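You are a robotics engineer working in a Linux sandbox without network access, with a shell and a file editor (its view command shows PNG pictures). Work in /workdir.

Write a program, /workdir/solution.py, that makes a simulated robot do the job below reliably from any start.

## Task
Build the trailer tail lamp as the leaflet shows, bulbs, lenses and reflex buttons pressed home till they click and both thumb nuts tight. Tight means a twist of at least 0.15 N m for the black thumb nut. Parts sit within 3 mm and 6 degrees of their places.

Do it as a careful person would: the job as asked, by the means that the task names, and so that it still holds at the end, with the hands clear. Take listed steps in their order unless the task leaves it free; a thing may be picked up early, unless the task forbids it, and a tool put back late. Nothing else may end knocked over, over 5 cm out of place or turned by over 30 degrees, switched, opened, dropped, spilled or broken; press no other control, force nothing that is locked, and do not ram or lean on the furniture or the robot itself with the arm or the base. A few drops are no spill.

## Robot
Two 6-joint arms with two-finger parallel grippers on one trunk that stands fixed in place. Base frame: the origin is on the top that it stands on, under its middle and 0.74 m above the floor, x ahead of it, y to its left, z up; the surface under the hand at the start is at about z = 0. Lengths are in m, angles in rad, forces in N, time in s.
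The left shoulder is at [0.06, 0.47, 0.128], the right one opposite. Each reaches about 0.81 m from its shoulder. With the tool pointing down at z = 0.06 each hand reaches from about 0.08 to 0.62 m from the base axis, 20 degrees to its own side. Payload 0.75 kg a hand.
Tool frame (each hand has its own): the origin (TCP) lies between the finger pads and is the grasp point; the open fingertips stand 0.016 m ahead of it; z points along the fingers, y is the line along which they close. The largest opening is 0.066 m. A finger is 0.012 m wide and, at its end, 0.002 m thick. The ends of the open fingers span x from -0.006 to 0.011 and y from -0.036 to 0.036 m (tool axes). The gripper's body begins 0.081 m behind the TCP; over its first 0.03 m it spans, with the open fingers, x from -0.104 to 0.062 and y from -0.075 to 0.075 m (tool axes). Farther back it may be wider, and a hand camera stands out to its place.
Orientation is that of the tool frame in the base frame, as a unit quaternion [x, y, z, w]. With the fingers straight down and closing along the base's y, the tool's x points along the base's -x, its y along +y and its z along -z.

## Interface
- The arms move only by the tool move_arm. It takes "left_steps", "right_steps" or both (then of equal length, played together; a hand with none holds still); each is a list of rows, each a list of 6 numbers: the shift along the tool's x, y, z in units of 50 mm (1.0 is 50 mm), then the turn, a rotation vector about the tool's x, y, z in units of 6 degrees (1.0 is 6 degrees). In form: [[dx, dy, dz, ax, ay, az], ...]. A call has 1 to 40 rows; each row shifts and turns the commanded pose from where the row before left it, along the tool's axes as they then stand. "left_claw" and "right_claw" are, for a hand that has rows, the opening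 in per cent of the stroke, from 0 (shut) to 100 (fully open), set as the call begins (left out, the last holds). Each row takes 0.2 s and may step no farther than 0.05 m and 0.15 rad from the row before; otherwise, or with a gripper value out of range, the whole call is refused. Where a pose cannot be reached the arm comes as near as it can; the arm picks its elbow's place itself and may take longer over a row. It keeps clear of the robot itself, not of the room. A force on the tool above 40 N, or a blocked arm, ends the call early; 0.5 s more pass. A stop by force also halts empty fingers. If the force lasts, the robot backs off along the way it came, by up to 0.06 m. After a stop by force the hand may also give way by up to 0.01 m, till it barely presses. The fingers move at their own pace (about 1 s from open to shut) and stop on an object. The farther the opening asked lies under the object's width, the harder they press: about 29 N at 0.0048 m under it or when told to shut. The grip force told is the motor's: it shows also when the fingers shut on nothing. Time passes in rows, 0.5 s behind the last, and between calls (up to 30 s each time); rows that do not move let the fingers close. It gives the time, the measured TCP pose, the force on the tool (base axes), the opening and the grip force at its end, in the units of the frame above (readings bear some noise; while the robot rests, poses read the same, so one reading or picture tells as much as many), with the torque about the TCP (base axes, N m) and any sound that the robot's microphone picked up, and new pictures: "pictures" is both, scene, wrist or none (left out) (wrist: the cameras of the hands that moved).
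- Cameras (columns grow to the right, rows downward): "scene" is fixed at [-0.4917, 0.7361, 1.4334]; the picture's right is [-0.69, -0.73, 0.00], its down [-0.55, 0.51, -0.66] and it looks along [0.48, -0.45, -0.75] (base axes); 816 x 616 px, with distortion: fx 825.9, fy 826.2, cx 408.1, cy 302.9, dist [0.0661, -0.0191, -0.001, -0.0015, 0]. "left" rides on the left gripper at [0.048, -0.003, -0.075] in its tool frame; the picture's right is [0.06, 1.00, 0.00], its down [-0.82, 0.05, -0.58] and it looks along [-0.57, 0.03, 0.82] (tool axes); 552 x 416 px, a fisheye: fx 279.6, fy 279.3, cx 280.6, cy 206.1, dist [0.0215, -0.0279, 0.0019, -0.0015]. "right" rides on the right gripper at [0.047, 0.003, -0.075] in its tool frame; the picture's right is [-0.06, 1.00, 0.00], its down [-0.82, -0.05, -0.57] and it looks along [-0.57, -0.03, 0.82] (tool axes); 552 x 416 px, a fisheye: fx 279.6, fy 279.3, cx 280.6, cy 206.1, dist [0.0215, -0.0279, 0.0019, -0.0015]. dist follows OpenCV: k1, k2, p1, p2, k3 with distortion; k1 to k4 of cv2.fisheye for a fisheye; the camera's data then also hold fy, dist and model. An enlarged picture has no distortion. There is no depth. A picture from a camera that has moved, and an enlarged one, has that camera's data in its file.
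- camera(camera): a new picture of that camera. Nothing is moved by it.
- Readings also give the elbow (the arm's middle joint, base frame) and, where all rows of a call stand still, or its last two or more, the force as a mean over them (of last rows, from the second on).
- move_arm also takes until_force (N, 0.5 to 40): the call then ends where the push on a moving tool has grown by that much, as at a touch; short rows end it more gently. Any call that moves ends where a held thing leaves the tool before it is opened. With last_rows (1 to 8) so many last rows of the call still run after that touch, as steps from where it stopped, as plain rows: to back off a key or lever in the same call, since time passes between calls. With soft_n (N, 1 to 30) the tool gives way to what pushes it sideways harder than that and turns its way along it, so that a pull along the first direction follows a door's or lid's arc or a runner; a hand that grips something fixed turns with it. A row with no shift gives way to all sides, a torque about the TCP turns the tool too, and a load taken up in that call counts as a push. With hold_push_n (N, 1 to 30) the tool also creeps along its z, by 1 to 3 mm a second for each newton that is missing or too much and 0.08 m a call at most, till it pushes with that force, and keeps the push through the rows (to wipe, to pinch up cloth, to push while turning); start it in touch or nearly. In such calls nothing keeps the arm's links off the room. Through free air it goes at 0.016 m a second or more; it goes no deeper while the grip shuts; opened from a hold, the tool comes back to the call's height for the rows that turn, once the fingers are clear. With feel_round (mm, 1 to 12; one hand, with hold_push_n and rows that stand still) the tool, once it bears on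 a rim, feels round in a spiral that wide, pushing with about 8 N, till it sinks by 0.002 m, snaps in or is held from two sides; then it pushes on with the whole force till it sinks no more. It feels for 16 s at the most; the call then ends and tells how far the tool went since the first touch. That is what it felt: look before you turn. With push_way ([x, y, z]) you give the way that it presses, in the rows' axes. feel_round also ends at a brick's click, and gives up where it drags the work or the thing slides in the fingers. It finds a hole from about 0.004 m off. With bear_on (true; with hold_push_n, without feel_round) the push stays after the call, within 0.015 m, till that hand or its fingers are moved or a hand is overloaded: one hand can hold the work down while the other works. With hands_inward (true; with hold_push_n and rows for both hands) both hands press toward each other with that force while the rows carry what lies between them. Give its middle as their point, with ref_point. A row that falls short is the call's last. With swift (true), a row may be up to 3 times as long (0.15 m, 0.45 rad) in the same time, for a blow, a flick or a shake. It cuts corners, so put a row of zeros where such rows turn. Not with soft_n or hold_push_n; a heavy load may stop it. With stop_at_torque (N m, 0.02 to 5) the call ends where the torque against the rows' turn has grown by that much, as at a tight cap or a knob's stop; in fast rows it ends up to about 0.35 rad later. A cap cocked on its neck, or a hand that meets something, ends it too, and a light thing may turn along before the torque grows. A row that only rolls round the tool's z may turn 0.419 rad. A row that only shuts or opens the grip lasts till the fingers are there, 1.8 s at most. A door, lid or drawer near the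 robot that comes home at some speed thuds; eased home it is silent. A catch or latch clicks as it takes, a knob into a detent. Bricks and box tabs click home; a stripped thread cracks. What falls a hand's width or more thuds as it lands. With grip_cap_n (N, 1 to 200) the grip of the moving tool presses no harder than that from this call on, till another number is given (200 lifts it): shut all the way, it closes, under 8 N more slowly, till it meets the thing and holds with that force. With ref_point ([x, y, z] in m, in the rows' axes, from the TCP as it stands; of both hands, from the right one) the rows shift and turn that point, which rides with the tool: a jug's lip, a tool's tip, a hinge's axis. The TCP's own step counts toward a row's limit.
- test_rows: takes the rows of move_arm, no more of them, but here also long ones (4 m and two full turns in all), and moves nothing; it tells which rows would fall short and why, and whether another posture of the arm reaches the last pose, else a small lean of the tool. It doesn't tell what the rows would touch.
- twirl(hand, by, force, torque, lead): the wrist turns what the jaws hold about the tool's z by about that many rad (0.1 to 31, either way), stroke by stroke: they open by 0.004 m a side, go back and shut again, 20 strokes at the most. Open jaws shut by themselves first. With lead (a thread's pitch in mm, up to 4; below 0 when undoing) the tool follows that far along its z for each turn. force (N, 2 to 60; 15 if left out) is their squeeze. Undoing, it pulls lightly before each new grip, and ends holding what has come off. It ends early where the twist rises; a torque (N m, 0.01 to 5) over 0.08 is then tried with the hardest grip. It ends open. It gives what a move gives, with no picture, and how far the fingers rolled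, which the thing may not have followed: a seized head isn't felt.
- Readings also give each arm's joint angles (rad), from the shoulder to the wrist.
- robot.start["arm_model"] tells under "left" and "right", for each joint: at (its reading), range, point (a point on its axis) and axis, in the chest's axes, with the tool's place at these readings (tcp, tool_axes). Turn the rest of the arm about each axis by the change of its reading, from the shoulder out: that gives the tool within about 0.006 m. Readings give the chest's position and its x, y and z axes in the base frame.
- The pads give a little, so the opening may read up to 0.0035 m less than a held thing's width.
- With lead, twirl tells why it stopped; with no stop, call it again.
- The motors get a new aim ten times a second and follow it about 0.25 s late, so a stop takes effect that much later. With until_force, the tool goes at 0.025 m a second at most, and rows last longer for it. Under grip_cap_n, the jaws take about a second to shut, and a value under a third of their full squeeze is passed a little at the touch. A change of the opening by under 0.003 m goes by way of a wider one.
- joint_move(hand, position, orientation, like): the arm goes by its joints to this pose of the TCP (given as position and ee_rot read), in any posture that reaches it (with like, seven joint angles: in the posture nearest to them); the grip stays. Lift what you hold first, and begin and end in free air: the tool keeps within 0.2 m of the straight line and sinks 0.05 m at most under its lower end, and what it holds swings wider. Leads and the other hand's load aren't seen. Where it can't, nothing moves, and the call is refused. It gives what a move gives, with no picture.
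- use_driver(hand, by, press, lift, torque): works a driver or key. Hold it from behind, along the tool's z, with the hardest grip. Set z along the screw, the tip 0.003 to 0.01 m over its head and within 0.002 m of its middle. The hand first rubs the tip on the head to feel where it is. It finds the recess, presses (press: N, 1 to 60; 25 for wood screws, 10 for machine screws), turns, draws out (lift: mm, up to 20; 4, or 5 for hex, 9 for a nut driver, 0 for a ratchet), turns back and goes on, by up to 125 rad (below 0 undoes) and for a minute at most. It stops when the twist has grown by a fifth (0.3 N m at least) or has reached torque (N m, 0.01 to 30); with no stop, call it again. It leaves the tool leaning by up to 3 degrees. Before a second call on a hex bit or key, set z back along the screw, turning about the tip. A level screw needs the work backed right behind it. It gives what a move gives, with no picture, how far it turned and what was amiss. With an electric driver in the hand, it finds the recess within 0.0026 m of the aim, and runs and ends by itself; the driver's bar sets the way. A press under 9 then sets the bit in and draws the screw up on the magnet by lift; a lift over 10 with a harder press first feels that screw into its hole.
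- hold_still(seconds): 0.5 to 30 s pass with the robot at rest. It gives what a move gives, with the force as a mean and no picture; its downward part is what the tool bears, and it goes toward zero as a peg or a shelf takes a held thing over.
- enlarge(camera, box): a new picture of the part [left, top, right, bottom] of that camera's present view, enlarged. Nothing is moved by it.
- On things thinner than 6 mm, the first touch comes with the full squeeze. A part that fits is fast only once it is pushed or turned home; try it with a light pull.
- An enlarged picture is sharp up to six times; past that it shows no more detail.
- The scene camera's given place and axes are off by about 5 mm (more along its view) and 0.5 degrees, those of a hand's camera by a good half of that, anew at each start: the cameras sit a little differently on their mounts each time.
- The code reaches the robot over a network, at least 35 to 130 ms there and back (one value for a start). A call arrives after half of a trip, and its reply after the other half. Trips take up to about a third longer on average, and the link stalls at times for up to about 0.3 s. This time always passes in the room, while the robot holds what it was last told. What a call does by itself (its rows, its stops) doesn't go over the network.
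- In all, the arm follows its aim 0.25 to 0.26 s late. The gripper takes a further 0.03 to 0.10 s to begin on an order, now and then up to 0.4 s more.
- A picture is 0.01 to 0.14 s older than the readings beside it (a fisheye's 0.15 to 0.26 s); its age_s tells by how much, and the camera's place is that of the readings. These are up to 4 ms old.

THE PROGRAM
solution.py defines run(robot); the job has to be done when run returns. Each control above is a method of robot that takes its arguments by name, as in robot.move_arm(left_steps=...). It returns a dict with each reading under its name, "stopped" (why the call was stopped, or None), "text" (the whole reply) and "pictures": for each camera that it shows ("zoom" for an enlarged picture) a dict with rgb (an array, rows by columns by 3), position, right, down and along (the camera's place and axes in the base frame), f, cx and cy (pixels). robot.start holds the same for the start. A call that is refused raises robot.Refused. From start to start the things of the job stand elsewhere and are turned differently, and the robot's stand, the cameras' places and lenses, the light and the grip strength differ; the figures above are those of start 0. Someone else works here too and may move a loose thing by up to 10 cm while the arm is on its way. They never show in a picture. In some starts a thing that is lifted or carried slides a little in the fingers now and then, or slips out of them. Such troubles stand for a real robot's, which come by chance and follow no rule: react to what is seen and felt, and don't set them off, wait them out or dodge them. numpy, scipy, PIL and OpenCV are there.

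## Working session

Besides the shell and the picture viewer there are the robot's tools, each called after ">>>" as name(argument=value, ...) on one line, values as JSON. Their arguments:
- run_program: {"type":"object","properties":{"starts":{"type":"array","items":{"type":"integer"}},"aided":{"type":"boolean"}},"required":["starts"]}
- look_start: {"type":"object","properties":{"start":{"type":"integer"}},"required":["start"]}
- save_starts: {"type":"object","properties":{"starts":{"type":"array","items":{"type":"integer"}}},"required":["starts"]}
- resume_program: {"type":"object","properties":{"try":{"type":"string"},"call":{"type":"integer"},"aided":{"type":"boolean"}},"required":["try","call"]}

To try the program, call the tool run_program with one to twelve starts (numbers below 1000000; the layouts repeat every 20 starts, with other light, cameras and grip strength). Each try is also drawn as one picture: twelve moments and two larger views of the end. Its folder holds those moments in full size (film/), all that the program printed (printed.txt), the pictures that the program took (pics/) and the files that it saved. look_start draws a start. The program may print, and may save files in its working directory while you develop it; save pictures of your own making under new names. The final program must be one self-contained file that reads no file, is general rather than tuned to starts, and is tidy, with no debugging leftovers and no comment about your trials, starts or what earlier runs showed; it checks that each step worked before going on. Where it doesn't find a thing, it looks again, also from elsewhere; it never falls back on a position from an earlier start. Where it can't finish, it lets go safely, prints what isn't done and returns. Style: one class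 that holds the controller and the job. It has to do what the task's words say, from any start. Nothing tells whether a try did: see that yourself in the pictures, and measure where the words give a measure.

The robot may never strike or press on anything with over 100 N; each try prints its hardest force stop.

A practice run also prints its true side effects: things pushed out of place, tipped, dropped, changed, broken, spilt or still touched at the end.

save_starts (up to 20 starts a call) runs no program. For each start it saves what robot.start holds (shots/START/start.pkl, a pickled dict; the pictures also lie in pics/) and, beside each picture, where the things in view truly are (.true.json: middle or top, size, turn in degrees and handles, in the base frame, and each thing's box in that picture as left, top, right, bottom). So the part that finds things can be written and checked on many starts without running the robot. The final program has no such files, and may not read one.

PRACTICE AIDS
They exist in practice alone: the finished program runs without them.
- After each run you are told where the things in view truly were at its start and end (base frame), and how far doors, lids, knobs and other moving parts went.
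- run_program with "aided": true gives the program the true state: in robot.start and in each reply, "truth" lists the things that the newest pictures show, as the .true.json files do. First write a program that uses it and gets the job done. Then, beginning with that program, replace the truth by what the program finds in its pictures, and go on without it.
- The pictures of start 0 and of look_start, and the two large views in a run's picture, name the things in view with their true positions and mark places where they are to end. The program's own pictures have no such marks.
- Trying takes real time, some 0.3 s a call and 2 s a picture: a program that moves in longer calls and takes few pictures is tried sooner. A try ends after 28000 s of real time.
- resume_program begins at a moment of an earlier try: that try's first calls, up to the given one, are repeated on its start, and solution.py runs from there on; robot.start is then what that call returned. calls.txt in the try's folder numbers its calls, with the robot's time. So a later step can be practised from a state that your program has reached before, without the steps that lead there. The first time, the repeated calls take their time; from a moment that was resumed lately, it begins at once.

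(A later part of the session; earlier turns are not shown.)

>>> run_program(starts=[41,42,45,47,49,51,52,54], aided=true)

```text
start 41: the program ran to its end; ended at 1857 s after 1234 calls; force stops 0; side effects: none; picture: runs/032_start41/film.png
truly, at the start (base frame, m): silver reflector bowl middle [0.547, 0.272, 0.017], turned -133.0 degrees; silver reflector bowl middle [0.303, 0.127, 0.019], turned 33.0 degrees; silver reflector bowl middle [0.291, 0.235, 0.019], turned 175.0 degrees; lamp bezel middle [0.275, -0.085, 0.023], turned -90.0 degrees; orange bulb middle [0.587, 0.2, 0.019], turned -28.0 degrees; amber lens middle [0.321, -0.428, 0.031], turned 113.0 degrees; red bulb middle [0.395, 0.218, 0.028], turned 14.0 degrees; red lens middle [0.381, -0.331, 0.031], turned -178.0 degrees; white bulb middle [0.558, 0.05, 0.016], turned -102.0 degrees; frosted white lens middle [0.297, -0.341, 0.031], turned -32.0 degrees; black thumb nut middle [0.55, -0.351, 0.009], turned 126.0 degrees; red reflex button middle [0.2, 0.095, 0.01], turned 120.0 degrees; black thumb nut middle [0.27, -0.265, 0.017], turned -151.0 degrees; red reflex button middle [0.382, 0.336, 0.01], turned 121.0 degrees; tail lamp housing middle [0.4, -0.085, 0.032], turned -90.0 degrees; tail lamp job board middle [0.375, -0.085, 0.011], turned -90.0 degrees
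truly, at the end (base frame, m): lamp bezel middle [0.425, -0.085, 0.039], turned -90.0 degrees; amber lens middle [0.425, -0.013, 0.055], turned -151.0 degrees; red lens middle [0.425, -0.085, 0.055], turned -148.0 degrees; frosted white lens middle [0.426, -0.157, 0.055], turned -23.0 degrees; black thumb nut middle [0.425, 0.036, 0.049], turned 102.0 degrees; red reflex button middle [0.362, -0.201, 0.028], turned 8.0 degrees; black thumb nut middle [0.426, -0.206, 0.049], turned 167.0 degrees; red reflex button middle [0.361, 0.031, 0.028], turned 156.0 degrees
Trouble: the bowl is no longer where it was.
Trouble: the bulb is no longer where it was.
Trouble: the bulb is no longer where it was.
Trouble: the bulb is no longer where it was.
Trouble: the bulb is no longer where it was.
The lamp is built.

start 42: the program ran to its end; ended at 784 s after 498 calls; force stops 0; side effects: none; picture: runs/032_start42/film.png
truly, at the start (base frame, m): silver reflector bowl middle [0.222, 0.148, 0.019], turned 153.0 degrees; silver reflector bowl middle [0.381, 0.356, 0.019], turned 176.0 degrees; silver reflector bowl middle [0.454, -0.097, 0.019], turned 79.0 degrees; lamp bezel middle [0.225, -0.035, 0.023], turned -90.0 degrees; orange bulb middle [0.516, 0.359, 0.009], turned 90.0 degrees; amber lens middle [0.351, -0.406, 0.031], turned -90.0 degrees; red bulb middle [0.323, 0.178, 0.028], turned 121.0 degrees; red lens middle [0.358, -0.274, 0.031], turned 91.0 degrees; white bulb middle [0.552, 0.226, 0.019], turned -171.0 degrees; frosted white lens middle [0.459, 0.001, 0.031], turned 2.0 degrees; black thumb nut middle [0.242, -0.216, 0.017], turned -34.0 degrees; red reflex button middle [0.416, 0.176, 0.019], turned 5.0 degrees;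 black thumb nut middle [0.417, -0.207, 0.017], turned -98.0 degrees; red reflex button middle [0.331, 0.277, 0.019], turned -160.0 degrees; tail lamp housing middle [0.35, -0.035, 0.032], turned -90.0 degrees; tail lamp job board middle [0.325, -0.035, 0.011], turned -90.0 degrees
truly, at the end (base frame, m): silver reflector bowl middle [0.374, 0.037, 0.043], turned 164.0 degrees; silver reflector bowl middle [0.374, -0.035, 0.043], turned 137.0 degrees; silver reflector bowl middle [0.374, -0.107, 0.043], turned 90.0 degrees; lamp bezel middle [0.225, -0.035, 0.023], turned -90.0 degrees; orange bulb middle [0.13, 0.153, 0.01], turned -45.0 degrees; amber lens middle [0.351, -0.406, 0.031], turned -90.0 degrees; red bulb middle [0.374, -0.035, 0.052], turned 109.0 degrees; red lens middle [0.358, -0.274, 0.031], turned 91.0 degrees; white bulb middle [0.552, 0.226, 0.019], turned -171.0 degrees; frosted white lens middle [0.459, 0.001, 0.031], turned 2.0 degrees; black thumb nut middle [0.242, -0.216, 0.017], turned -34.0 degrees; red reflex button middle [0.416, 0.176, 0.019], turned 5.0 degrees; black thumb nut middle [0.417, -0.207, 0.017], turned -98.0 degrees; red reflex button middle [0.331, 0.277, 0.019], turned -160.0 degrees; green grease pot middle [0.315, 0.905, 0.028], turned -90.0 degrees; tail lamp housing middle [0.35, -0.035, 0.032], turned -90.0 degrees
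Trouble: the fingers have missed the bulb.
Trouble: the fingers have missed the bulb.
Trouble: the fingers have missed the bulb.
Trouble: the fingers have missed the bulb.
Trouble: the fingers have missed the bulb.
Trouble: the fingers have missed the bulb.
Trouble: the fingers have missed the bulb.
Trouble: the right hand does not get where it should.
Trouble: the fingers have missed the bulb.
Trouble: the fingers have missed the bulb.
Trouble: the fingers have missed the bulb.
Trouble: the fingers have missed the bulb.
Trouble: the fingers have missed the bulb.
Not done: orange bulb, white bulb, orange lens, red lens, white lens, middle bezel, left nut, right nut, left button, right button.

start 45: the program ran to its end; ended at 1386 s after 890 calls; force stops 0; side effects: none; picture: runs/032_start45/film.png
truly, at the start (base frame, m): silver reflector bowl middle [0.346, 0.296, 0.019], turned -8.0 degrees; silver reflector bowl middle [0.151, 0.272, 0.019], turned -150.0 degrees; silver reflector bowl middle [0.43, 0.196, 0.019], turned -5.0 degrees; lamp bezel middle [0.175, 0.015, 0.023], turned -90.0 degrees; orange bulb middle [0.277, 0.253, 0.028], turned -73.0 degrees; amber lens middle [0.19, -0.215, 0.031], turned -177.0 degrees; red bulb middle [0.145, 0.212, 0.028], turned -95.0 degrees; red lens middle [0.264, -0.23, 0.031], turned 76.0 degrees; white bulb middle [0.365, 0.41, 0.028], turned -23.0 degrees; frosted white lens middle [0.234, -0.319, 0.031], turned -175.0 degrees; black thumb nut middle [0.098, -0.078, 0.009], turned 38.0 degrees; red reflex button middle [0.255, 0.371, 0.019], turned -26.0 degrees; black thumb nut middle [0.427, -0.102, 0.017], turned -179.0 degrees; red reflex button middle [0.423, 0.424, 0.01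], turned -79.0 degrees; tail lamp housing middle [0.3, 0.015, 0.032], turned -90.0 degrees; tail lamp job board middle [0.275, 0.015, 0.011], turned -90.0 degrees
truly, at the end (base frame, m): lamp bezel middle [0.339, 0.036, 0.039], turned -85.0 degrees; amber lens middle [0.333, 0.107, 0.055], turned 111.0 degrees; red lens middle [0.339, 0.035, 0.055], turned 99.0 degrees; frosted white lens middle [0.345, -0.036, 0.055], turned -154.0 degrees; black thumb nut middle [0.329, 0.156, 0.049], turned -93.0 degrees; red reflex button middle [0.265, 0.145, 0.028], turned -21.0 degrees; black thumb nut middle [0.349, -0.085, 0.049], turned 118.0 degrees; red reflex button middle [0.285, -0.086, 0.028], turned 174.0 degrees
Trouble: the fingers have lost the nut.
Trouble: the fingers have lost the nut.
Trouble: the fingers have lost the nut.
Trouble: the fingers have lost the nut.
Trouble: the fingers have lost the nut.
Trouble: the fingers have lost the nut.
Trouble: the fingers have lost the nut.
Trouble: the fingers have lost the nut.
The lamp is built.

start 47: the program ran to its end; ended at 1561 s after 1044 calls; force stops 0; side effects: none; picture: runs/032_start47/film.png
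truly, at the start (base frame, m): silver reflector bowl middle [0.336, 0.254, 0.019], turned 14.0 degrees; silver reflector bowl middle [0.266, 0.125, 0.019], turned -16.0 degrees; silver reflector bowl middle [0.55, 0.188, 0.016], turned 9.0 degrees; lamp bezel middle [0.275, -0.085, 0.023], turned -90.0 degrees; orange bulb middle [0.462, 0.25, 0.028], turned -165.0 degrees; amber lens middle [0.483, -0.458, 0.031], turned 177.0 degrees; red bulb middle [0.413, 0.307, 0.028], turned 108.0 degrees; red lens middle [0.356, -0.435, 0.031], turned 179.0 degrees; white bulb middle [0.411, 0.086, 0.028], turned -167.0 degrees; frosted white lens middle [0.262, -0.275, 0.031], turned 5.0 degrees; black thumb nut middle [0.507, -0.337, 0.017], turned -50.0 degrees; red reflex button middle [0.252, 0.199, 0.019], turned 87.0 degrees; black thumb nut middle [0.202, -0.12, 0.012], turned -16.0 degrees; red reflex button middle [0.569, 0.265, 0.01], turned 165.0 degrees; tail lamp job board middle [0.375, -0.085, 0.011], turned -90.0 degrees; tail lamp housing middle [0.4, -0.085, 0.032], turned -90.0 degrees
truly, at the end (base frame, m): lamp bezel middle [0.425, -0.084, 0.039], turned -90.0 degrees; amber lens middle [0.425, -0.012, 0.055], turned -133.0 degrees; red lens middle [0.426, -0.084, 0.055], turned -135.0 degrees; frosted white lens middle [0.427, -0.156, 0.055], turned -3.0 degrees; black thumb nut middle [0.427, -0.205, 0.049], turned -70.0 degrees; red reflex button middle [0.363, -0.201, 0.028], turned 73.0 degrees; black thumb nut middle [0.425, 0.037, 0.049], turned -13.0 degrees; red reflex button middle [0.361, 0.031, 0.028], turned 147.0 degrees
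Trouble: the nut does not go in.
The lamp is built.

start 49: the program ran to its end; ended at 1376 s after 905 calls; force stops 0; side effects: none; picture: runs/032_start49/film.png
truly, at the start (base frame, m): silver reflector bowl middle [0.315, 0.355, 0.019], turned 73.0 degrees; silver reflector bowl middle [0.213, 0.271, 0.019], turned 170.0 degrees; silver reflector bowl middle [0.417, 0.352, 0.019], turned -158.0 degrees; lamp bezel middle [0.225, 0.015, 0.023], turned -90.0 degrees; orange bulb middle [0.507, -0.072, 0.016], turned 54.0 degrees; amber lens middle [0.29, -0.338, 0.031], turned 152.0 degrees; red bulb middle [0.218, 0.382, 0.028], turned 83.0 degrees; red lens middle [0.397, -0.394, 0.029], turned 91.0 degrees; white bulb middle [0.3, 0.203, 0.028], turned -159.0 degrees; frosted white lens middle [0.463, 0.126, 0.031], turned 40.0 degrees; black thumb nut middle [0.397, -0.316, 0.017], turned 98.0 degrees; red reflex button middle [0.299, 0.432, 0.01], turned 168.0 degrees; black thumb nut middle [0.462, -0.147, 0.017], turned -116.0 degrees; red reflex button middle [0.51, 0.363, 0.01], turned -146.0 degrees; tail lamp housing middle [0.35, 0.015, 0.032], turned -90.0 degrees; tail lamp job board middle [0.325, 0.015, 0.011], turned -90.0 degrees
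truly, at the end (base frame, m): lamp bezel middle [0.378, 0.018, 0.039], turned -89.0 degrees; amber lens middle [0.377, 0.09, 0.055], turned -94.0 degrees; red lens middle [0.379, 0.018, 0.055], turned -141.0 degrees; frosted white lens middle [0.38, -0.054, 0.055], turned 24.0 degrees; black thumb nut middle [0.376, 0.139, 0.049], turned 74.0 degrees; red reflex button middle [0.317, -0.099, 0.028], turned 28.0 degrees; black thumb nut middle [0.381, -0.103, 0.049], turned 129.0 degrees; red reflex button middle [0.312, 0.133, 0.028], turned -178.0 degrees
Trouble: the fingers have lost the nut.
The lamp is built.

start 51: the program ran to its end; ended at 1491 s after 946 calls; force stops 0; side effects: none; picture: runs/032_start51/film.png
truly, at the start (base frame, m): silver reflector bowl middle [0.546, 0.218, 0.017], turned -138.0 degrees; silver reflector bowl middle [0.244, 0.266, 0.019], turned -86.0 degrees; silver reflector bowl middle [0.241, 0.201, 0.019], turned 12.0 degrees; lamp bezel middle [0.275, -0.085, 0.023], turned -90.0 degrees; orange bulb middle [0.286, 0.088, 0.028], turned -66.0 degrees; amber lens middle [0.458, -0.518, 0.022], turned -95.0 degrees; red bulb middle [0.423, 0.298, 0.028], turned 17.0 degrees; red lens middle [0.25, -0.275, 0.031], turned 13.0 degrees; white bulb middle [0.213, -0.064, 0.028], turned -68.0 degrees; frosted white lens middle [0.52, -0.038, 0.031], turned -24.0 degrees; black thumb nut middle [0.307, -0.379, 0.017], turned 5.0 degrees; red reflex button middle [0.379, 0.327, 0.01], turned -85.0 degrees; black thumb nut middle [0.358, -0.266, 0.017], turned 135.0 degrees; red reflex button middle [0.429, 0.167, 0.019], turned 101.0 degrees; tail lamp housing middle [0.4, -0.085, 0.032], turned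 -90.0 degrees; tail lamp job board middle [0.375, -0.085, 0.011], turned -90.0 degrees
truly, at the end (base frame, m): lamp bezel middle [0.431, -0.079, 0.039], turned -87.0 degrees; amber lens middle [0.427, -0.007, 0.055], turned -28.0 degrees; red lens middle [0.431, -0.079, 0.055], turned 18.0 degrees; frosted white lens middle [0.435, -0.151, 0.055], turned -36.0 degrees; black thumb nut middle [0.425, 0.041, 0.049], turned -72.0 degrees; red reflex button middle [0.373, -0.199, 0.028], turned -131.0 degrees; black thumb nut middle [0.437, -0.2, 0.049], turned 85.0 degrees; red reflex button middle [0.361, 0.033, 0.028], turned 109.0 degrees; spares board middle [0.26, 0.895, 0.005], turned -90.0 degrees
Trouble: the fingers have lost the nut.
Trouble: the fingers have lost the nut.
Trouble: the fingers have lost the nut.
Trouble: the fingers have lost the nut.
The lamp is built.

start 52: the program ran to its end; ended at 743 s after 539 calls; force stops 0; side effects: none; picture: runs/032_start52/film.png
truly, at the start (base frame, m): silver reflector bowl middle [0.427, 0.325, 0.016], turned 143.0 degrees; silver reflector bowl middle [0.234, 0.256, 0.019], turned -79.0 degrees; silver reflector bowl middle [0.203, -0.024, 0.017], turned 64.0 degrees; lamp bezel middle [0.275, -0.085, 0.023], turned -90.0 degrees; orange bulb middle [0.536, 0.268, 0.028], turned -64.0 degrees; amber lens middle [0.306, -0.379, 0.031], turned 167.0 degrees; red bulb middle [0.338, 0.095, 0.028], turned 149.0 degrees; red lens middle [0.608, -0.533, 0.022], turned -95.0 degrees; white bulb middle [0.551, 0.19, 0.019], turned -101.0 degrees; frosted white lens middle [0.459, -0.293, 0.031], turned 29.0 degrees; black thumb nut middle [0.403, -0.384, 0.017], turned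 119.0 degrees; red reflex button middle [0.271, 0.123, 0.019], turned -177.0 degrees; black thumb nut middle [0.316, -0.265, 0.017], turned 154.0 degrees; red reflex button middle [0.419, 0.164, 0.019], turned -171.0 degrees; tail lamp housing middle [0.4, -0.085, 0.032], turned -90.0 degrees; tail lamp job board middle [0.375, -0.085, 0.011], turned -90.0 degrees
truly, at the end (base frame, m): silver reflector bowl middle [0.424, -0.085, 0.043], turned 117.0 degrees; silver reflector bowl middle [0.424, -0.013, 0.043], turned -12.0 degrees; silver reflector bowl middle [0.424, -0.156, 0.043], turned 94.0 degrees; lamp bezel middle [0.275, -0.085, 0.023], turned -90.0 degrees; orange bulb middle [0.424, -0.013, 0.052], turned -86.0 degrees; amber lens middle [0.424, -0.013, 0.055], turned 144.0 degrees; red lens middle [0.424, -0.085, 0.055], turned -42.0 degrees; white bulb middle [0.424, -0.157, 0.052], turned 166.0 degrees; frosted white lens middle [0.424, -0.157, 0.055], turned 49.0 degrees; black thumb nut middle [0.403, -0.384, 0.017], turned 119.0 degrees; red reflex button middle [0.271, 0.123, 0.019], turned -177.0 degrees; black thumb nut middle [0.316, -0.265, 0.017], turned 154.0 degrees; red reflex button middle [0.419, 0.164, 0.019], turned -171.0 degrees; green grease pot middle [0.365, 0.855, 0.028], turned -90.0 degrees; spares board middle [0.26, 0.895, 0.005], turned -90.0 degrees
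Trouble: the bulb is no longer where it was.
Trouble: no bezel can be taken.
Trouble: no bezel can be taken.
Trouble: no bezel can be taken.
Trouble: no bezel can be taken.
Trouble: no bezel can be taken.
Trouble: no bezel can be taken.
Trouble: no bezel can be taken.
Trouble: no bezel can be taken.
Trouble: no bezel can be taken.
Trouble: no bezel can be taken.
Trouble: no bezel can be taken.
Trouble: no bezel can be taken.
Not done: middle bezel, left nut, right nut, left button, right button.

start 54: the program ran to its end; ended at 1408 s after 916 calls; force stops 0; side effects: none; picture: runs/032_start54/film.png
truly, at the start (base frame, m): silver reflector bowl middle [0.246, 0.162, 0.019], turned 163.0 degrees; silver reflector bowl middle [0.29, 0.23, 0.019], turned 152.0 degrees; silver reflector bowl middle [0.36, 0.142, 0.019], turned -53.0 degrees; lamp bezel middle [0.275, -0.035, 0.023], turned -90.0 degrees; orange bulb middle [0.569, 0.252, 0.01], turned -82.0 degrees; amber lens middle [0.348, -0.342, 0.031], turned -7.0 degrees; red bulb middle [0.463, 0.422, 0.019], turned -139.0 degrees; red lens middle [0.414, -0.449, 0.028], turned -69.0 degrees; white bulb middle [0.219, 0.047, 0.028], turned 3.0 degrees; frosted white lens middle [0.503, -0.379, 0.031], turned -32.0 degrees; black thumb nut middle [0.281, -0.201, 0.017], turned -177.0 degrees; red reflex button middle [0.467, 0.305, 0.019], turned 12.0 degrees; black thumb nut middle [0.554, -0.277, 0.012], turned -92.0 degrees; red reflex button middle [0.269, 0.335, 0.019], turned 55.0 degrees; tail lamp housing middle [0.4, -0.035, 0.032], turned -90.0 degrees; tail lamp job board middle [0.375, -0.035, 0.011], turned -90.0 degrees
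truly, at the end (base frame, m): lamp bezel middle [0.426, -0.035, 0.039], turned -90.0 degrees; amber lens middle [0.425, 0.037, 0.055], turned -23.0 degrees; red lens middle [0.425, -0.035, 0.055], turned 50.0 degrees; frosted white lens middle [0.425, -0.107, 0.055], turned 7.0 degrees; black thumb nut middle [0.425, -0.156, 0.049], turned 144.0 degrees; red reflex button middle [0.361, 0.081, 0.028], turned -9.0 degrees; black thumb nut middle [0.425, 0.086, 0.049], turned -154.0 degrees; red reflex button middle [0.361, -0.151, 0.028], turned -16.0 degrees
The lamp is built.
```

```bash
cd /workdir; awk 'NR%8==1' /tmp/mem.txt; for s in 41 42 45 47 49 51 52 54; do grep "== advance" runs/032_start$s/trace.txt | tail -1; done; cut -c1-260 runs/032_start52/trace.txt | grep -v "lower\|lamp\|last look\|picked" | head -90
```

```text
16:33:15 Mem: 3984 330 3539 13 340 3654 0.01 0.01 0.00 2/127 6049
16:37:15 Mem: 3984 2018 1707 13 486 1966 3.00 0.94 0.32 5/159 6163
16:41:16 Mem: 3984 2120 1622 13 471 1864 0.24 0.55 0.31 2/160 6213
16:45:16 Mem: 3984 2132 1612 13 472 1852 0.09 0.34 0.27 2/158 6261
16:49:16 Mem: 3984 1953 1785 13 481 2031 0.17 0.25 0.25 2/157 6311
16:53:16 Mem: 3984 1705 2221 13 293 2279 0.01 0.14 0.20 2/152 6378
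16:57:16 Mem: 3984 1707 2266 13 245 2277 0.36 0.15 0.18 2/150 6426
17:01:16 Mem: 3984 1707 2264 13 248 2277 0.09 0.13 0.17 3/151 6476
17:05:16 Mem: 3984 1691 2321 13 191 2293 0.05 0.07 0.13 2/150 6524
17:09:16 Mem: 3984 1712 2280 13 227 2271 0.08 0.07 0.11 1/149 6573
17:13:17 Mem: 3984 904 3066 13 251 3080 0.09 0.10 0.10 2/137 6650
17:17:17 Mem: 3984 371 3635 13 204 3613 0.01 0.05 0.08 1/127 6717
1198 == advance ('button', 'right') t=1802 real 2557
476 == advance ('bulb', 'orange') t=741 real 855
858 == advance ('button', 'right') t=1339 real 2234
1000 == advance ('button', 'right') t=1503 real 2317
872 == advance ('button', 'right') t=1327 real 2085
912 == advance ('button', 'right') t=1443 real 2261
531 == advance ('bezel', 'middle') t=728 real 957
882 == advance ('button', 'right') t=1360 real 2108
80 stock 24 views; bezel/None [-125.1 -0.0 22.4] t0 0.70, lens/white [59.5 -208.1 29.7] t0 0.77, lens/orange [-94.0 -294.4 30.2] t1 0.74, lens/red [207.8 -448.5 21.5] t0 0.79, button/red [20.1 248.6 19.1] t4 0.73, button/red [-129.1 207.9 19.6] t0 0.82, nut/bl
80 == advance ('bowl', 'orange') t=96 real 213
86   inspect right [-197.0 61.2 19.8] -> bowl/None [-196.9 61.2 18.9] t27 0.82 
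86   plan bowl/None white right 2.1 lean 22 roll -76 str 0.458 -> SEAT lean 5 roll -0 str 0.516
100   grip [0.3 0.0 10.9] moved [-1.0 -0.2 2.1] [-0.3 -4.9 -0.0] 0.63 0.62 0.62 0.62
112   seat bowl/None True 0.89 [1.9 1.6 1.2] t4 | 0.88 [1.9 1.6 1.2] t4 | 0.88 [1.8 1.6 1.3] t4
112 == advance ('bowl', 'orange') t=161 real 281
120   inspect left [-166.6 341.7 19.4] -> bowl/None [-165.7 341.5 20.6] t0 0.84 
120   plan bowl/None orange left 4.8 lean 15 roll -78 str 0.276 -> SEAT lean 15 roll 4 str 0.565
134   grip [2.0 0.0 12.1] moved [0.3 0.2 -0.1] [0.2 -0.4 -0.0] 0.70 0.70 0.69 0.70
146   seat bowl/None True 0.77 [-0.3 0.2 2.4] t1 | 0.74 [0.3 -0.2 2.0] t0 | 0.39 [-0.2 0.5 8.5] t1
146 == advance ('bowl', 'red') t=208 real 337
152   inspect left [27.1 410.7 17.3] -> bowl/None [26.9 410.8 17.4] t22 0.87 
152   plan bowl/None red left 7.0 lean 12 roll -64 str 0.398 -> spot [-236.0 68.0 0.0] t0 lean 10 roll -2 str 0.544
165   grip [1.7 0.0 10.9] moved [0.2 0.1 0.0] [0.6 1.2 0.1] 0.73 0.70 0.66 0.71
172 == advance ('bowl', 'red') t=248 real 386
180   inspect right [-236.2 66.9 11.1] -> bowl/None [-236.7 66.4 12.1] t0 0.83 
180   plan bowl/None red right 0.0 lean 0 roll -4 str 0.472 -> SEAT lean 0 roll 4 str 0.547
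194   grip [1.5 0.0 9.5] moved [-0.1 0.0 0.6] [0.1 -0.2 0.0] 0.75 0.75 0.75 0.75
206   seat bowl/None True 0.73 [0.0 1.4 1.0] t2 | 0.77 [-0.2 1.1 1.3] t2 | 0.67 [3.0 3.1 1.4] t11
206 == advance ('bulb', 'orange') t=294 real 447
214   inspect left [140.4 353.0 26.4] -> bulb/orange [136.4 353.4 28.8] t0 0.95 
214   plan bulb/orange orange left 3.4 lean 15 roll -5 str 0.475 -> SEAT lean 15 roll 3 str 0.568
228   grip [2.9 0.0 10.6] moved [-0.9 0.1 0.6] [0.3 -0.0 -0.1] 0.87 0.87 0.87 0.37
235   HEARD snap
240   seat bulb/orange True 0.81 [-0.6 1.7 1.6] t2 | 0.46 [2.1 -1.6 3.8] t7 | 0.49 [2.3 -1.4 9.5] t9
240 == advance ('bulb', 'red') t=337 real 502
246   inspect left [-61.9 180.4 24.0] -> bulb/red [-61.3 179.9 27.4] t0 0.89 
246   plan bulb/red red right 5.1 lean 20 roll -3 str 0.568 -> SEAT lean 20 roll 4 str 0.477
262   grip [2.1 0.0 10.1] moved [-0.5 -0.0 -0.6] [-0.1 -0.3 0.0] 0.92 0.96 0.92 0.43
269   HEARD snap
274   seat bulb/red True 0.68 [-2.1 -1.0 1.1] t4 | 0.50 [1.5 1.5 5.5] t6 | 0.41 [1.0 0.1 14.0] t4
274 == advance ('bulb', 'white') t=382 real 557
282   inspect left [151.0 275.1 20.3] -> bulb/white [151.4 275.4 20.0] t0 0.98 
282   plan bulb/white white left 5.8 lean 5 roll 1 str 0.557 -> spot [-220.0 20.0 0.0] t0 lean 5 roll -2 str 0.543
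295   grip [1.4 0.0 10.1] moved [-0.2 0.3 0.1] [0.1 -0.1 -0.0] 0.84 0.81 0.50 0.37
302 == advance ('bulb', 'white') t=424 real 602
310   inspect right [-219.4 19.1 19.6] -> bulb/white [-219.8 18.6 20.3] t0 0.95 
310   plan bulb/white white right 0.0 lean 0 roll -3 str 0.434 -> SEAT lean 0 roll -0 str 0.502
315   TROUBLE RuntimeError('the bulb is no longer where it was')
315 == advance ('bulb', 'white') t=446 real 623
333 stock 6 views; bulb/white [-233.0 73.2 20.6] t20 0.66, bulb/red [73.3 -5.7 29.8] t56 0.53, bulb/orange [84.3 89.0 26.6] t64 0.52 ; missing []
339   inspect right [-233.0 73.2 20.6] -> bulb/white [-233.0 68.8 20.3] t0 0.95 
339   plan bulb/white white right 0.0 lean 0 roll 4 str 0.478 -> SEAT lean 0 roll -0 str 0.502
353   grip [2.1 0.0 10.6] moved [-0.3 -0.2 0.9] [-0.3 0.0 0.0] 0.85 0.88 0.85 0.54
360   HEARD snap
365   seat bulb/white True 0.78 [-1.5 -1.1 0.9] t4 | 0.79 [-1.7 -0.5 0.9] t3 | 0.62 [1.1 0.9 9.4] t5
365 == advance ('lens', 'orange') t=508 real 693
371   inspect right [59.5 -208.1 29.7] -> lens/white [58.7 -208.0 32.5] t0 0.78 
371   plan lens/white white right 0.0 lean 0 roll -4 str 0.453 -> SEAT lean 0 roll -0 str 0.501
385   grip [1.9 0.0 11.2] moved [0.4 0.2 0.6] [-0.3 0.0 -0.0] 0.77 0.79 0.78 0.57
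393   HEARD snap
398   seat lens/white True 0.80 [-0.3 -0.3 1.2] t0 | 0.80 [-0.3 -0.3 1.2] t0 | 0.46 [-0.8 -0.5 7.6] t2
398 == advance ('lens', 'orange') t=546 real 743
404   inspect right [207.8 -448.5 21.5] -> lens/red [207.3 -447.3 24.5] t0 0.86 
404   plan lens/red red right 0.3 lean 5 roll 4 str 0.546 -> SEAT lean 5 roll 4 str 0.531
418   grip [-0.3 0.0 8.1] moved [0.5 -0.2 0.4] [-0.1 -1.1 0.0] 0.78 0.76 0.75 0.55
426   HEARD snap
431   seat lens/red True 0.83 [-0.2 -0.5 1.4] t0 | 0.83 [-0.2 -0.5 1.4] t0 | 0.42 [1.0 0.7 13.6] t2
431 == advance ('lens', 'orange') t=588 real 790
437   inspect right [-94.0 -294.4 30.2] -> lens/orange [-94.4 -294.2 32.1] t0 0.81 
437   plan lens/orange orange right 3.7 lean 10 roll 60 str 0.268 -> SEAT lean 10 roll -1 str 0.565
452   grip [2.2 0.0 12.1] moved [0.1 -0.0 0.7] [-0.2 0.6 0.0] 0.78 0.79 0.78 0.58
460   HEARD snap
465   seat lens/orange True 0.84 [-0.5 -0.1 1.2] t1 | 0.84 [-0.5 -0.1 1.3] t1 | 0.35 [0.3 0.8 13.8] t2
465 == advance ('bezel', 'middle') t=628 real 843
471   NO PLAN bezel/None ('bezel', 'middle')
471   TROUBLE RuntimeError('no bezel can be taken')
471 == advance ('bezel', 'middle') t=636 real 853
477   NO PLAN bezel/None ('bezel', 'middle')
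477   TROUBLE RuntimeError('no bezel can be taken')
477 == advance ('bezel', 'middle') t=645 real 865
483   NO PLAN bezel/None ('bezel', 'middle')
483   TROUBLE RuntimeError('no bezel can be taken')
483 == advance ('bezel', 'middle') t=655 real 875
489   NO PLAN bezel/None ('bezel', 'middle')
489   TROUBLE RuntimeError('no bezel can be taken')
489 == advance ('bezel', 'middle') t=664 real 885
495   NO PLAN bezel/None ('bezel', 'middle')
495   TROUBLE RuntimeError('no bezel can be taken')
495 == advance ('bezel', 'middle') t=673 real 896
501   NO PLAN bezel/None ('bezel', 'middle')
501   TROUBLE RuntimeError('no bezel can be taken')
501 == advance ('bezel', 'middle') t=683 real 907
507   NO PLAN bezel/None ('bezel', 'middle')
507   TROUBLE RuntimeError('no bezel can be taken')
507 == advance ('bezel', 'middle') t=692 real 918
513   NO PLAN bezel/None ('bezel', 'middle')
513   TROUBLE RuntimeError('no bezel can be taken')
513 == advance ('bezel', 'middle') t=702 real 929
```

```bash
cd /workdir; awk '$1>=200' runs/032_start42/trace.txt | cut -c1-240 | head -80
```

```text
202   lamp [-0.2 -0.9 0.4] yaw -0.09 0.87 from [-0.2 -5.2] calls 3
203   grip [2.2 0.0 11.0] moved [-0.6 -0.5 -0.2] [0.2 -0.3 -0.0] 0.93 0.93 0.93 0.34
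210   HEARD snap
210   lower 40:(-0.1 0.1 40.4 F2) 27:(0.2 -0.4 30.1 F3) 18:(-0.3 0.2 17.3 F3) 9:(0.5 -0.1 8.9 F3) 3:(0.1 0.2 3.9 F-0) -2:(0.5 0.5 1.1 F10)
215   seat bulb/red True 0.80 [-0.0 1.5 1.5] t1 | 0.60 [0.8 -1.5 1.8] t5 | 0.35 [1.2 -1.1 12.3] t6
215 == advance ('bulb', 'orange') t=275 real 416
221   inspect left [166.0 393.2 10.3] -> bulb/orange [166.5 393.5 10.1] t90 0.94 
221   plan bulb/orange orange left 15.3 lean 15 roll 12 str 0.547 -> spot [-206.8 201.2 9.5] t90 lean 15 roll -50 str 0.374
224   lower 47:(0.9 0.5 46.5 F4) 37:(0.6 0.1 36.8 F3)
226   last look [0.4 0.2 -0.2] 0.92
229   lower 22:(0.8 0.3 21.8 F4) 9:(0.7 0.0 9.9 F3) 0:(-0.0 0.1 0.1 F3)
231   picked, opening 0.0176
234   grip [1.8 0.0 8.8] moved [-1.1 -0.9 0.1] [0.0 0.8 -0.1] 0.87 0.87 0.88 0.30
238   lower 40:(-0.7 0.3 40.8 F3) 20:(-0.5 0.3 21.0 F4) 7:(-0.4 0.1 7.5 F4) -2:(-0.3 -0.3 0.2 F7)
241 == advance ('bulb', 'orange') t=316 real 462
247   inspect left [-220.3 187.7 9.8] -> bulb/orange [-219.7 188.3 10.8] t90 0.91 
247   plan bulb/orange orange right 14.7 lean 50 roll -51 str 0.503 -> spot [-220.0 -76.0 0.0] t0 lean 40 roll 1 str 0.509
252   lower 47:(0.5 -0.4 46.7 F2) 37:(1.4 -0.5 35.8 F3)
254   last look [-0.6 -0.5 -0.7] 0.95
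255   SHORT right hand out of reach, approached as far as the arm can: row 1 (row 1: the arm would meet the robot's body; short by 0.01 m and 0.0 rad)
255   lower 22:(2.2 -0.3 35.7 F2)
256   SHORT right hand out of reach, approached as far as the arm can: row 1 (row 1: the arm would meet the robot's body; short by 0.025 m and 0.035 rad)
256   lower -0:(2.2 -0.7 34.8 F3)
259   TROUBLE RuntimeError('the fingers have missed the bulb')
259 == advance ('bulb', 'orange') t=344 real 491
267   inspect left [-220.4 187.8 10.1] -> bulb/orange [-219.9 188.5 10.9] t90 0.91 
267   plan bulb/orange orange right 14.7 lean 50 roll -50 str 0.513 -> spot [-220.0 -76.0 0.0] t0 lean 40 roll 1 str 0.509
271   SHORT right hand out of reach, approached as far as the arm can: row 2 (row 2: the arm would meet the robot's body; short by 0.007 m and 0.0 rad)
272   SHORT right hand out of reach, approached as far as the arm can: row 1 (row 1: the arm would meet the robot's body; short by 0.025 m and 0.035 rad)
272   lower 47:(-2.8 2.6 75.8 F3) 37:(-2.8 2.4 75.4 F2)
274   last look [-0.7 -0.5 -0.4] 0.95
275   SHORT right hand out of reach, approached as far as the arm can: row 1 (row 1: the arm would meet the robot's body; short by 0.024 m and 0.035 rad)
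275   lower 22:(-2.0 2.6 73.6 F2)
276   SHORT right hand out of reach, approached as far as the arm can: row 1 (row 1: the arm would meet the robot's body; short by 0.026 m and 0.035 rad)
276   lower -0:(-2.0 2.5 73.3 F3)
279   TROUBLE RuntimeError('the fingers have missed the bulb')
279 == advance ('bulb', 'orange') t=382 real 526
287   inspect left [-220.6 188.0 10.5] -> bulb/orange [-219.9 188.3 10.8] t90 0.91 
287   plan bulb/orange orange right 14.7 lean 50 roll -49 str 0.514 -> spot [-220.0 -76.0 0.0] t0 lean 40 roll 1 str 0.509
290   SHORT right hand out of reach, approached as far as the arm can: row 30 (row 30: the arm would meet the robot's body; short by 0.008 m and 0.0 rad)
294   SHORT right hand out of reach, approached as far as the arm can: row 2 (row 2: the arm would meet the robot's body; short by 0.006 m and 0.0 rad)
295   SHORT right hand out of reach, approached as far as the arm can: row 1 (row 1: the arm would meet the robot's body; short by 0.026 m and 0.035 rad)
295   lower 47:(0.7 -4.0 73.9 F3) 37:(0.7 -4.1 73.5 F3)
297   last look [-0.7 -0.4 -0.7] 0.94
298   SHORT right hand out of reach, approached as far as the arm can: row 1 (row 1: the arm would meet the robot's body; short by 0.025 m and 0.035 rad)
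298   lower 22:(1.6 -4.1 73.5 F2)
299   SHORT right hand out of reach, approached as far as the arm can: row 1 (row 1: the arm would meet the robot's body; short by 0.026 m and 0.035 rad)
299   lower -0:(1.9 -4.2 73.1 F2)
302   TROUBLE RuntimeError('the fingers have missed the bulb')
302 == advance ('bulb', 'orange') t=426 real 565
303   SHORT right hand out of reach, approached as far as the arm can: row 25 (row 25: joint 6 at its end (1 is at the shoulder); short by 0.023 m and 0.052 rad)
310   inspect left [-220.6 187.9 10.2] -> bulb/orange [-219.9 188.5 11.1] t90 0.91 
310   plan bulb/orange orange right 14.7 lean 50 roll -51 str 0.506 -> spot [-220.0 -76.0 0.0] t0 lean 40 roll 1 str 0.509
314   SHORT right hand out of reach, approached as far as the arm can: row 6 (row 6: the arm would meet the robot's body; short by 0.006 m and 0.0 rad)
315   SHORT right hand out of reach, approached as far as the arm can: row 1 (row 1: the arm would meet the robot's body; short by 0.025 m and 0.035 rad)
315   lower 47:(3.4 -5.4 50.8 F3) 37:(3.4 -5.6 50.4 F3)
317   last look [-0.7 -0.7 -0.9] 0.93
318   SHORT right hand out of reach, approached as far as the arm can: row 1 (row 1: the arm would meet the robot's body; short by 0.027 m and 0.035 rad)
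318   lower 22:(4.0 -5.1 50.4 F2)
319   SHORT right hand out of reach, approached as far as the arm can: row 1 (row 1: the arm would meet the robot's body; short by 0.024 m and 0.035 rad)
319   lower -0:(3.9 -5.0 50.3 F3)
322   TROUBLE RuntimeError('the fingers have missed the bulb')
322 == advance ('bulb', 'orange') t=463 real 596
323   SHORT right hand out of reach, approached as far as the arm can: row 25 (row 25: joint 6 at its end (1 is at the shoulder); short by 0.007 m and 0.017 rad)
330   inspect left [-220.5 187.7 10.1] -> bulb/orange [-219.7 188.3 11.0] t90 0.91 
330   plan bulb/orange orange right 14.8 lean 50 roll -49 str 0.516 -> spot [-220.0 -76.0 0.0] t0 lean 40 roll 1 str 0.509
334   SHORT right hand out of reach, approached as far as the arm can: row 2 (row 2: the arm would meet the robot's body; short by 0.007 m and 0.0 rad)
335   SHORT right hand out of reach, approached as far as the arm can: row 1 (row 1: the arm would meet the robot's body; short by 0.025 m and 0.035 rad)
335   lower 47:(0.8 -0.1 78.6 F3) 37:(0.8 -0.2 78.2 F3)
337   last look [-0.9 -0.7 -0.4] 0.92
338   SHORT right hand out of reach, approached as far as the arm can: row 1 (row 1: the arm would meet the robot's body; short by 0.024 m and 0.035 rad)
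338   lower 22:(1.9 0.3 77.9 F2)
339   SHORT right hand out of reach, approached as far as the arm can: row 1 (row 1: the arm would meet the robot's body; short by 0.026 m and 0.035 rad)
339   lower -0:(1.9 0.1 77.3 F2)
342   TROUBLE RuntimeError('the fingers have missed the bulb')
342 == advance ('bulb', 'orange') t=498 real 628
343   SHORT right hand out of reach, approached as far as the arm can: row 24 (row 24: joint 6 at its end (1 is at the shoulder); short by 0.005 m and 0.017 rad)
350   inspect left [-220.6 187.6 10.6] -> bulb/orange [-219.8 188.3 10.7] t90 0.91 
350   plan bulb/orange orange right 14.7 lean 50 roll -49 str 0.514 -> spot [-220.0 -76.0 0.0] t0 lean 40 roll 1 str 0.509
354   SHORT right hand out of reach, approached as far as the arm can: row 1 (row 1: the arm would meet the robot's body; short by 0.004 m and 0.0 rad)
```

```bash
cd /workdir; cut -c1-330 runs/032_start41/trace.txt | grep -v "lower\|lamp\|picked\|stroke" | head -150
```

```text
88   inspect left [185.1 285.0 20.7] -> bulb/orange [187.0 285.1 20.0] t0 0.93 
94   inspect left [-97.1 211.5 21.9] -> bowl/None [-96.1 212.0 21.0] t0 0.82 
100   inspect left [-108.2 321.2 18.1] -> bowl/None [-108.4 320.5 20.7] t0 0.81 
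100 stock 24 views; bezel/None [-124.9 0.1 22.0] t0 0.62, lens/white [-103.4 -256.2 30.2] t1 0.81, lens/red [-18.7 -245.8 28.7] t1 0.78, lens/orange [-79.5 -343.4 28.7] t1 0.69, button/red [-17.6 422.2 7.7] t7 0.63, nut/black [-129.8 -180.3 15.9] t4 0.80, button/red [-200.3 180.2 9.4] t25 0.65, nut/black [150.2 -266.4 8.6] t14 0
176   inspect left [-4.8 303.1 34.8] -> bulb/red [-3.6 302.7 25.6] t0 0.85 
182   inspect left [150.9 144.3 26.2] -> bulb/white [158.0 135.1 17.5] t53 0.83 
182 stock 22 views; bulb/red [-3.6 302.7 25.6] t0 0.85, bulb/white [158.0 135.1 17.5] t53 0.83 ; missing []
182 == advance ('bowl', 'orange') t=256 real 377
188   inspect left [-108.4 320.5 20.7] -> bowl/None [-108.5 320.6 20.7] t0 0.80 
188   plan bowl/None orange left 3.2 lean 15 roll -5 str 0.293 -> SEAT lean 15 roll 4 str 0.564
193   TROUBLE RuntimeError('the bowl is no longer where it was')
193 == advance ('bowl', 'orange') t=272 real 399
217   inspect left [-154.4 245.9 16.3] -> bowl/None [-154.0 247.7 20.7] t0 0.83 
217 stock 6 views; bowl/None [-154.0 247.7 20.7] t0 0.83 ; missing []
223   inspect left [-154.0 247.7 20.7] -> bowl/None [-154.2 247.6 20.9] t0 0.83 
223   plan bowl/None orange left 3.0 lean 15 roll -2 str 0.322 -> SEAT lean 15 roll 4 str 0.564
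228   last look [0.1 0.1 -1.1] 0.77
237   grip [1.9 0.0 10.6] moved [0.1 0.5 0.5] [0.2 -0.6 -0.1] 0.70 0.70 0.69 0.70
249   seat bowl/None True 0.69 [0.2 0.0 2.3] t1 | 0.49 [2.0 -1.2 1.3] t4 | 0.40 [0.4 -0.1 7.8] t2
249 == advance ('bowl', 'red') t=342 real 487
255   inspect left [-96.1 212.0 21.0] -> bowl/None [-96.4 212.2 20.9] t0 0.82 
255   plan bowl/None white right 7.0 lean 20 roll 2 str 0.581 -> SEAT lean 20 roll -0 str 0.426
262   last look [-0.5 -0.5 -0.5] 0.83
271   grip [0.3 0.0 6.8] moved [-0.8 0.1 1.4] [0.1 -0.6 -0.0] 0.72 0.71 0.73 0.75
283   grip [-0.5 0.1 8.2] moved [0.2 0.1 0.2] [-0.1 -0.0 0.0] 0.67 0.64 0.69 0.63
295   grip [-0.4 0.2 8.4] moved [0.1 0.3 0.0] [-0.1 -0.1 0.0] 0.69 0.68 0.70 0.67
307   grip [-0.3 0.5 8.4] moved [-0.2 -0.2 0.1] [0.0 0.4 -0.0] 0.73 0.73 0.74 0.72
317   grip [-0.5 0.2 8.5] moved [0.3 -0.0 -0.2] [-0.0 -0.1 0.0] 0.74 0.72 0.71 0.71
329   seat bowl/None True 0.68 [-0.4 0.3 1.3] t1 | 0.68 [-0.5 0.3 1.4] t1 | 0.28 [1.7 0.9 10.0] t4
329 == advance ('bowl', 'red') t=430 real 607
337   inspect left [146.9 357.3 18.6] -> bowl/None [147.1 357.3 18.1] t27 0.75 
337   plan bowl/None red left 6.9 lean 7 roll 19 str 0.560 -> spot [-228.0 -12.0 0.0] t0 lean 20 roll -1 str 0.515
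342   last look [-0.3 -0.1 -0.1] 0.79
350   grip [1.8 0.0 8.3] moved [0.2 0.6 3.7] [0.2 -0.9 -0.1] 0.64 0.63 0.65 0.63
357 == advance ('bowl', 'red') t=470 real 650
365   inspect right [-227.8 -12.0 11.0] -> bowl/None [-228.4 -12.0 11.1] t0 0.81 
365   plan bowl/None red right 0.0 lean 0 roll -3 str 0.400 -> SEAT lean 0 roll 4 str 0.546
370   last look [0.1 -0.2 -0.3] 0.81
379   grip [2.7 0.0 11.7] moved [0.5 -0.1 0.2] [0.1 -0.0 -0.0] 0.70 0.69 0.70 0.69
391   seat bowl/None True 0.77 [0.2 0.6 2.1] t1 | 0.77 [0.1 0.6 2.1] t1 | 0.69 [2.0 2.5 0.1] t5
391 == advance ('bulb', 'orange') t=514 real 700
399   inspect left [187.0 285.1 20.0] -> bulb/orange [186.9 285.2 20.1] t0 0.93 
399   plan bulb/orange orange left 3.4 lean 15 roll -3 str 0.546 -> SEAT lean 15 roll 4 str 0.568
404   last look [-0.4 0.2 -0.2] 0.93
413   grip [0.4 0.0 7.9] moved [-1.0 0.7 1.1] [0.2 -0.1 -0.1] 0.75 0.75 0.77 0.31
420   HEARD snap
425   seat bulb/orange True 0.63 [-1.4 2.3 1.9] t4 | 0.67 [0.9 -0.5 2.5] t3 | 0.45 [2.2 -1.5 9.9] t8
425 == advance ('bulb', 'red') t=557 real 748
431   inspect left [158.0 135.1 17.5] -> bulb/white [158.3 135.3 17.9] t52 0.84 
431   plan bulb/white white left 17.9 lean 33 roll 42 str 0.559 -> spot [-222.8 145.2 9.5] t90 lean 5 roll -55 str 0.461
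436   last look [-0.9 -0.7 -1.3] 0.77
444   grip [-0.7 0.0 8.8] moved [-0.9 1.2 -0.3] [-0.0 -0.5 0.3] 0.50 0.53 0.67 0.24
451 == advance ('bulb', 'red') t=597 real 790
457   inspect left [-3.6 302.7 25.6] -> bulb/red [-3.8 303.0 26.1] t0 0.85 
457   plan bulb/red red left 5.7 lean 0 roll -2 str 0.436 -> spot [-220.0 92.0 0.0] t0 lean 0 roll -4 str 0.492
462   last look [-0.0 -0.1 -0.9] 0.85
470   grip [1.8 0.0 11.3] moved [0.8 0.4 -2.4] [0.3 -5.2 0.0] 0.55 0.54 0.58 0.47
477 == advance ('bulb', 'red') t=633 real 831
483   inspect left [-220.5 92.2 19.2] -> bulb/red [-220.7 94.4 19.4] t0 0.89 
483   plan bulb/red red right 0.0 lean 0 roll 4 str 0.506 -> SEAT lean 0 roll 4 str 0.550
490   last look [-0.8 0.3 -0.6] 0.92
499   grip [1.8 0.0 10.5] moved [-0.1 0.4 0.9] [-1.1 0.2 0.0] 0.55 0.81 0.49 0.44
506   HEARD snap
511   seat bulb/red True 0.82 [0.5 0.4 2.8] t2 | 0.78 [2.0 1.9 3.5] t7 | 0.72 [1.5 1.4 10.1] t7
511 == advance ('bulb', 'white') t=678 real 883
519   inspect left [-235.9 132.7 9.5] -> bulb/white [-235.9 133.3 10.8] t90 0.84 
519   plan bulb/white white right 13.2 lean 55 roll -47 str 0.394 -> spot [-28.0 -172.0 9.0] t0 lean 35 roll -3 str 0.506
526   TROUBLE RuntimeError('the bulb is no longer where it was')
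526 == advance ('bulb', 'white') t=708 real 914
554   inspect right [66.4 62.3 36.0] -> bulb/white [51.4 78.1 41.4] t80 0.05 REJECTED
562   inspect left [-244.8 124.9 8.3] -> bulb/white [-235.7 133.3 10.4] t90 0.85 
562 stock 6 views; bulb/white [-235.7 133.3 10.4] t90 0.85 ; missing []
568   inspect left [-235.7 133.3 10.4] -> bulb/white [-235.8 133.2 10.8] t90 0.84 
568   plan bulb/white white right 13.1 lean 55 roll -47 str 0.390 -> spot [-28.0 -172.0 9.0] t0 lean 35 roll -3 str 0.506
575   TROUBLE RuntimeError('the bulb is no longer where it was')
575 == advance ('bulb', 'white') t=796 real 1008
601   inspect left [-244.7 124.5 9.4] -> bulb/white [-235.7 133.3 10.5] t90 0.85 
601 stock 6 views; bulb/orange [69.2 62.2 35.7] t60 0.55, bulb/white [-235.7 133.3 10.5] t90 0.85 ; missing []
607   inspect left [-235.7 133.3 10.5] -> bulb/white [-235.6 133.3 10.7] t90 0.85 
607   plan bulb/white white right 13.2 lean 55 roll -49 str 0.381 -> spot [-28.0 -172.0 9.0] t0 lean 35 roll -3 str 0.506
614   TROUBLE RuntimeError('the bulb is no longer where it was')
614 == advance ('bulb', 'white') t=861 real 1079
640   inspect left [-244.5 124.8 8.1] -> bulb/white [-235.8 133.1 10.4] t90 0.84 
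640 stock 6 views; bulb/white [-235.8 133.1 10.4] t90 0.84 ; missing []
646   inspect left [-235.8 133.1 10.4] -> bulb/white [-235.6 133.4 10.6] t90 0.84 
646   plan bulb/white white right 13.1 lean 55 roll -47 str 0.391 -> spot [-28.0 -172.0 9.0] t0 lean 35 roll -3 str 0.506
653   TROUBLE RuntimeError('the bulb is no longer where it was')
653 == advance ('bulb', 'white') t=926 real 1147
679   inspect left [-235.9 131.1 16.8] -> bulb/white [-235.8 133.4 10.5] t90 0.85 
679 stock 6 views; bulb/white [-235.8 133.4 10.5] t90 0.85 ; missing []
685   inspect left [-235.8 133.4 10.5] -> bulb/white [-235.8 133.4 10.7] t90 0.85 
685   plan bulb/white white right 13.1 lean 55 roll -47 str 0.392 -> spot [-28.0 -172.0 9.0] t0 lean 35 roll -3 str 0.506
692   last look [-2.5 -0.9 -1.8] 0.63
700   grip [2.1 0.0 11.7] moved [-0.8 0.4 0.5] [0.3 1.6 0.2] 0.92 0.92 0.91 0.59
707 == advance ('bulb', 'white') t=1012 real 1236
713   inspect right [-27.5 -171.0 27.9] -> bulb/white [-27.5 -171.0 28.7] t0 0.89 
713   plan bulb/white white right 0.0 lean 0 roll -4 str 0.398 -> SEAT lean 0 roll -0 str 0.503
718   last look [-0.2 -0.2 -0.2] 0.92
727   grip [2.3 0.0 11.1] moved [-0.1 -0.1 0.6] [-0.0 0.1 0.0] 0.89 0.84 0.89 0.46
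734   HEARD snap
739   seat bulb/white True 0.82 [-0.1 0.2 1.6] t0 | 0.82 [-0.3 0.2 1.7] t0 | 0.60 [0.8 0.7 8.8] t2
739 == advance ('lens', 'orange') t=1048 real 1280
745   inspect right [-18.7 -245.8 28.7] -> lens/red [-19.4 -246.1 31.9] t0 0.82 
745   plan lens/red red right 0.0 lean 0 roll -2 str 0.370 -> SEAT lean 0 roll 4 str 0.548
750   last look [0.0 -0.2 -0.3] 0.81
759   grip [1.5 0.0 10.6] moved [0.3 0.1 0.5] [-0.2 -1.0 -0.0] 0.80 0.80 0.80 0.62
767   HEARD snap
772   seat lens/red True 0.81 [-0.3 -0.3 1.7] t0 | 0.81 [-0.4 -0.3 1.8] t0 | 0.40 [-0.2 -0.5 7.7] t5
772 == advance ('lens', 'orange') t=1085 real 1336
778   inspect right [-103.4 -256.2 30.2] -> lens/white [-103.8 -256.4 32.3] t0 0.78 
778   plan lens/white white right 0.3 lean 5 roll 1 str 0.311 -> SEAT lean 5 roll -0 str 0.519
783   last look [0.3 0.2 -0.7] 0.67
792   grip [2.2 0.0 11.8] moved [0.3 0.2 0.6] [-0.4 0.2 -0.0] 0.81 0.82 0.82 0.51
800   HEARD snap
805   seat lens/white True 0.79 [-0.3 0.2 1.1] t0 | 0.80 [-0.3 0.1 1.2] t0 | 0.42 [-0.7 0.0 8.4] t2
805 == advance ('lens', 'orange') t=1122 real 1395
811   inspect right [-79.5 -343.4 28.7] -> lens/orange [-79.5 -343.2 31.7] t0 0.78 
811   plan lens/orange orange right 4.5 lean 10 roll -61 str 0.272 -> SEAT lean 10 roll -1 str 0.565
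816   last look [0.2 0.5 -0.2] 0.78
825   grip [2.4 0.0 12.4] moved [1.1 0.1 4.6] [-0.1 -0.9 0.0] 0.83 0.83 0.65 0.83
832   HEARD snap
838   seat lens/orange True 0.82 [-0.4 0.2 1.6] t1 | 0.82 [-0.4 0.2 1.6] t1 | 0.39 [0.2 0.9 15.8] t2
838 == advance ('bezel', 'middle') t=1164 real 1459
844   plan bezel/None middle right 0.5 lean 1 roll 30 str 0.454 -> SEAT lean 0 roll 44 str 0.544
849   last look [0.0 -0.0 -0.8] 0.63
858   grip [1.8 0.0 10.9] moved [-0.1 -0.3 0.6] [0.6 -0.4 -0.1] 0.70 0.70 0.70 0.69
873   seat bezel/None True 0.60 [0.6 -0.3 1.2] t0 | 0.62 [0.6 -0.3 1.4] t0 | 0.30 [0.8 -0.0 6.4] t6
873 == advance ('nut', 'left') t=1201 real 1503
879   inspect right [-129.8 -180.3 15.9] -> nut/black [-129.9 -180.1 17.9] t0 0.89 
879   plan nut/black right right 0.2 lean 0 roll -3 str 0.312 -> SEAT lean 0 roll 34 str 0.473
884   last look [-0.2 -0.0 -0.5] 0.81
893   grip [2.0 0.0 10.5] moved [-0.4 -0.0 0.3] [0.0 -0.7 0.0] 0.92 0.91 0.91 0.15
904   seat nut/black True 0.61 [0.4 0.3 0.1] t4 | 0.66 [0.5 -0.1 1.1] t4 | 0.41 [-0.2 -0.6 15.2] t3
904 == advance ('nut', 'left') t=1238 real 1546
981   HEARD pop
985 == advance ('nut', 'left') t=1429 real 1916
991   inspect right [150.2 -266.4 8.6] -> nut/black [150.1 -266.0 11.0] t15 0.79 
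991   plan nut/black left right 8.8 lean 11 roll 27 str 0.506 -> SEAT lean 20 roll 40 str 0.580
996   last look [-0.2 -0.4 -0.2] 0.78
1005   grip [6.7 0.0 10.6] moved [-1.4 -0.0 0.3] [-0.1 4.4 0.0] 0.86 0.20 0.82 0.18
1015   grip [5.3 -0.0 10.9] moved [-0.7 -0.1 0.9] [-0.1 -1.1 0.0] 0.85 0.94 0.85 0.13
1025   grip [4.6 -0.1 11.7] moved [-0.1 0.1 0.3] [0.0 -0.3 -0.0] 0.91 0.95 0.84 0.33
1036   seat nut/black True 0.89 [-0.0 1.3 1.2] t1 | 0.89 [-0.1 1.1 1.4] t1 | 0.28 [-0.5 1.8 11.2] t4
1036 == advance ('nut', 'left') t=1486 real 1989
1128   HEARD snap
1134 == advance ('nut', 'left') t=1696 real 2406
1166 == advance ('button', 'left') t=1759 real 2506
1174   inspect left [-17.6 422.2 7.7] -> button/red [-17.3 421.3 9.7] t0 0.89 
1174   plan button/red left left 0.5 lean 0 roll -53 str 0.361 -> SEAT lean 0 roll 16 str 0.545
1179   last look [0.5 -0.0 -0.3] 0.78
```

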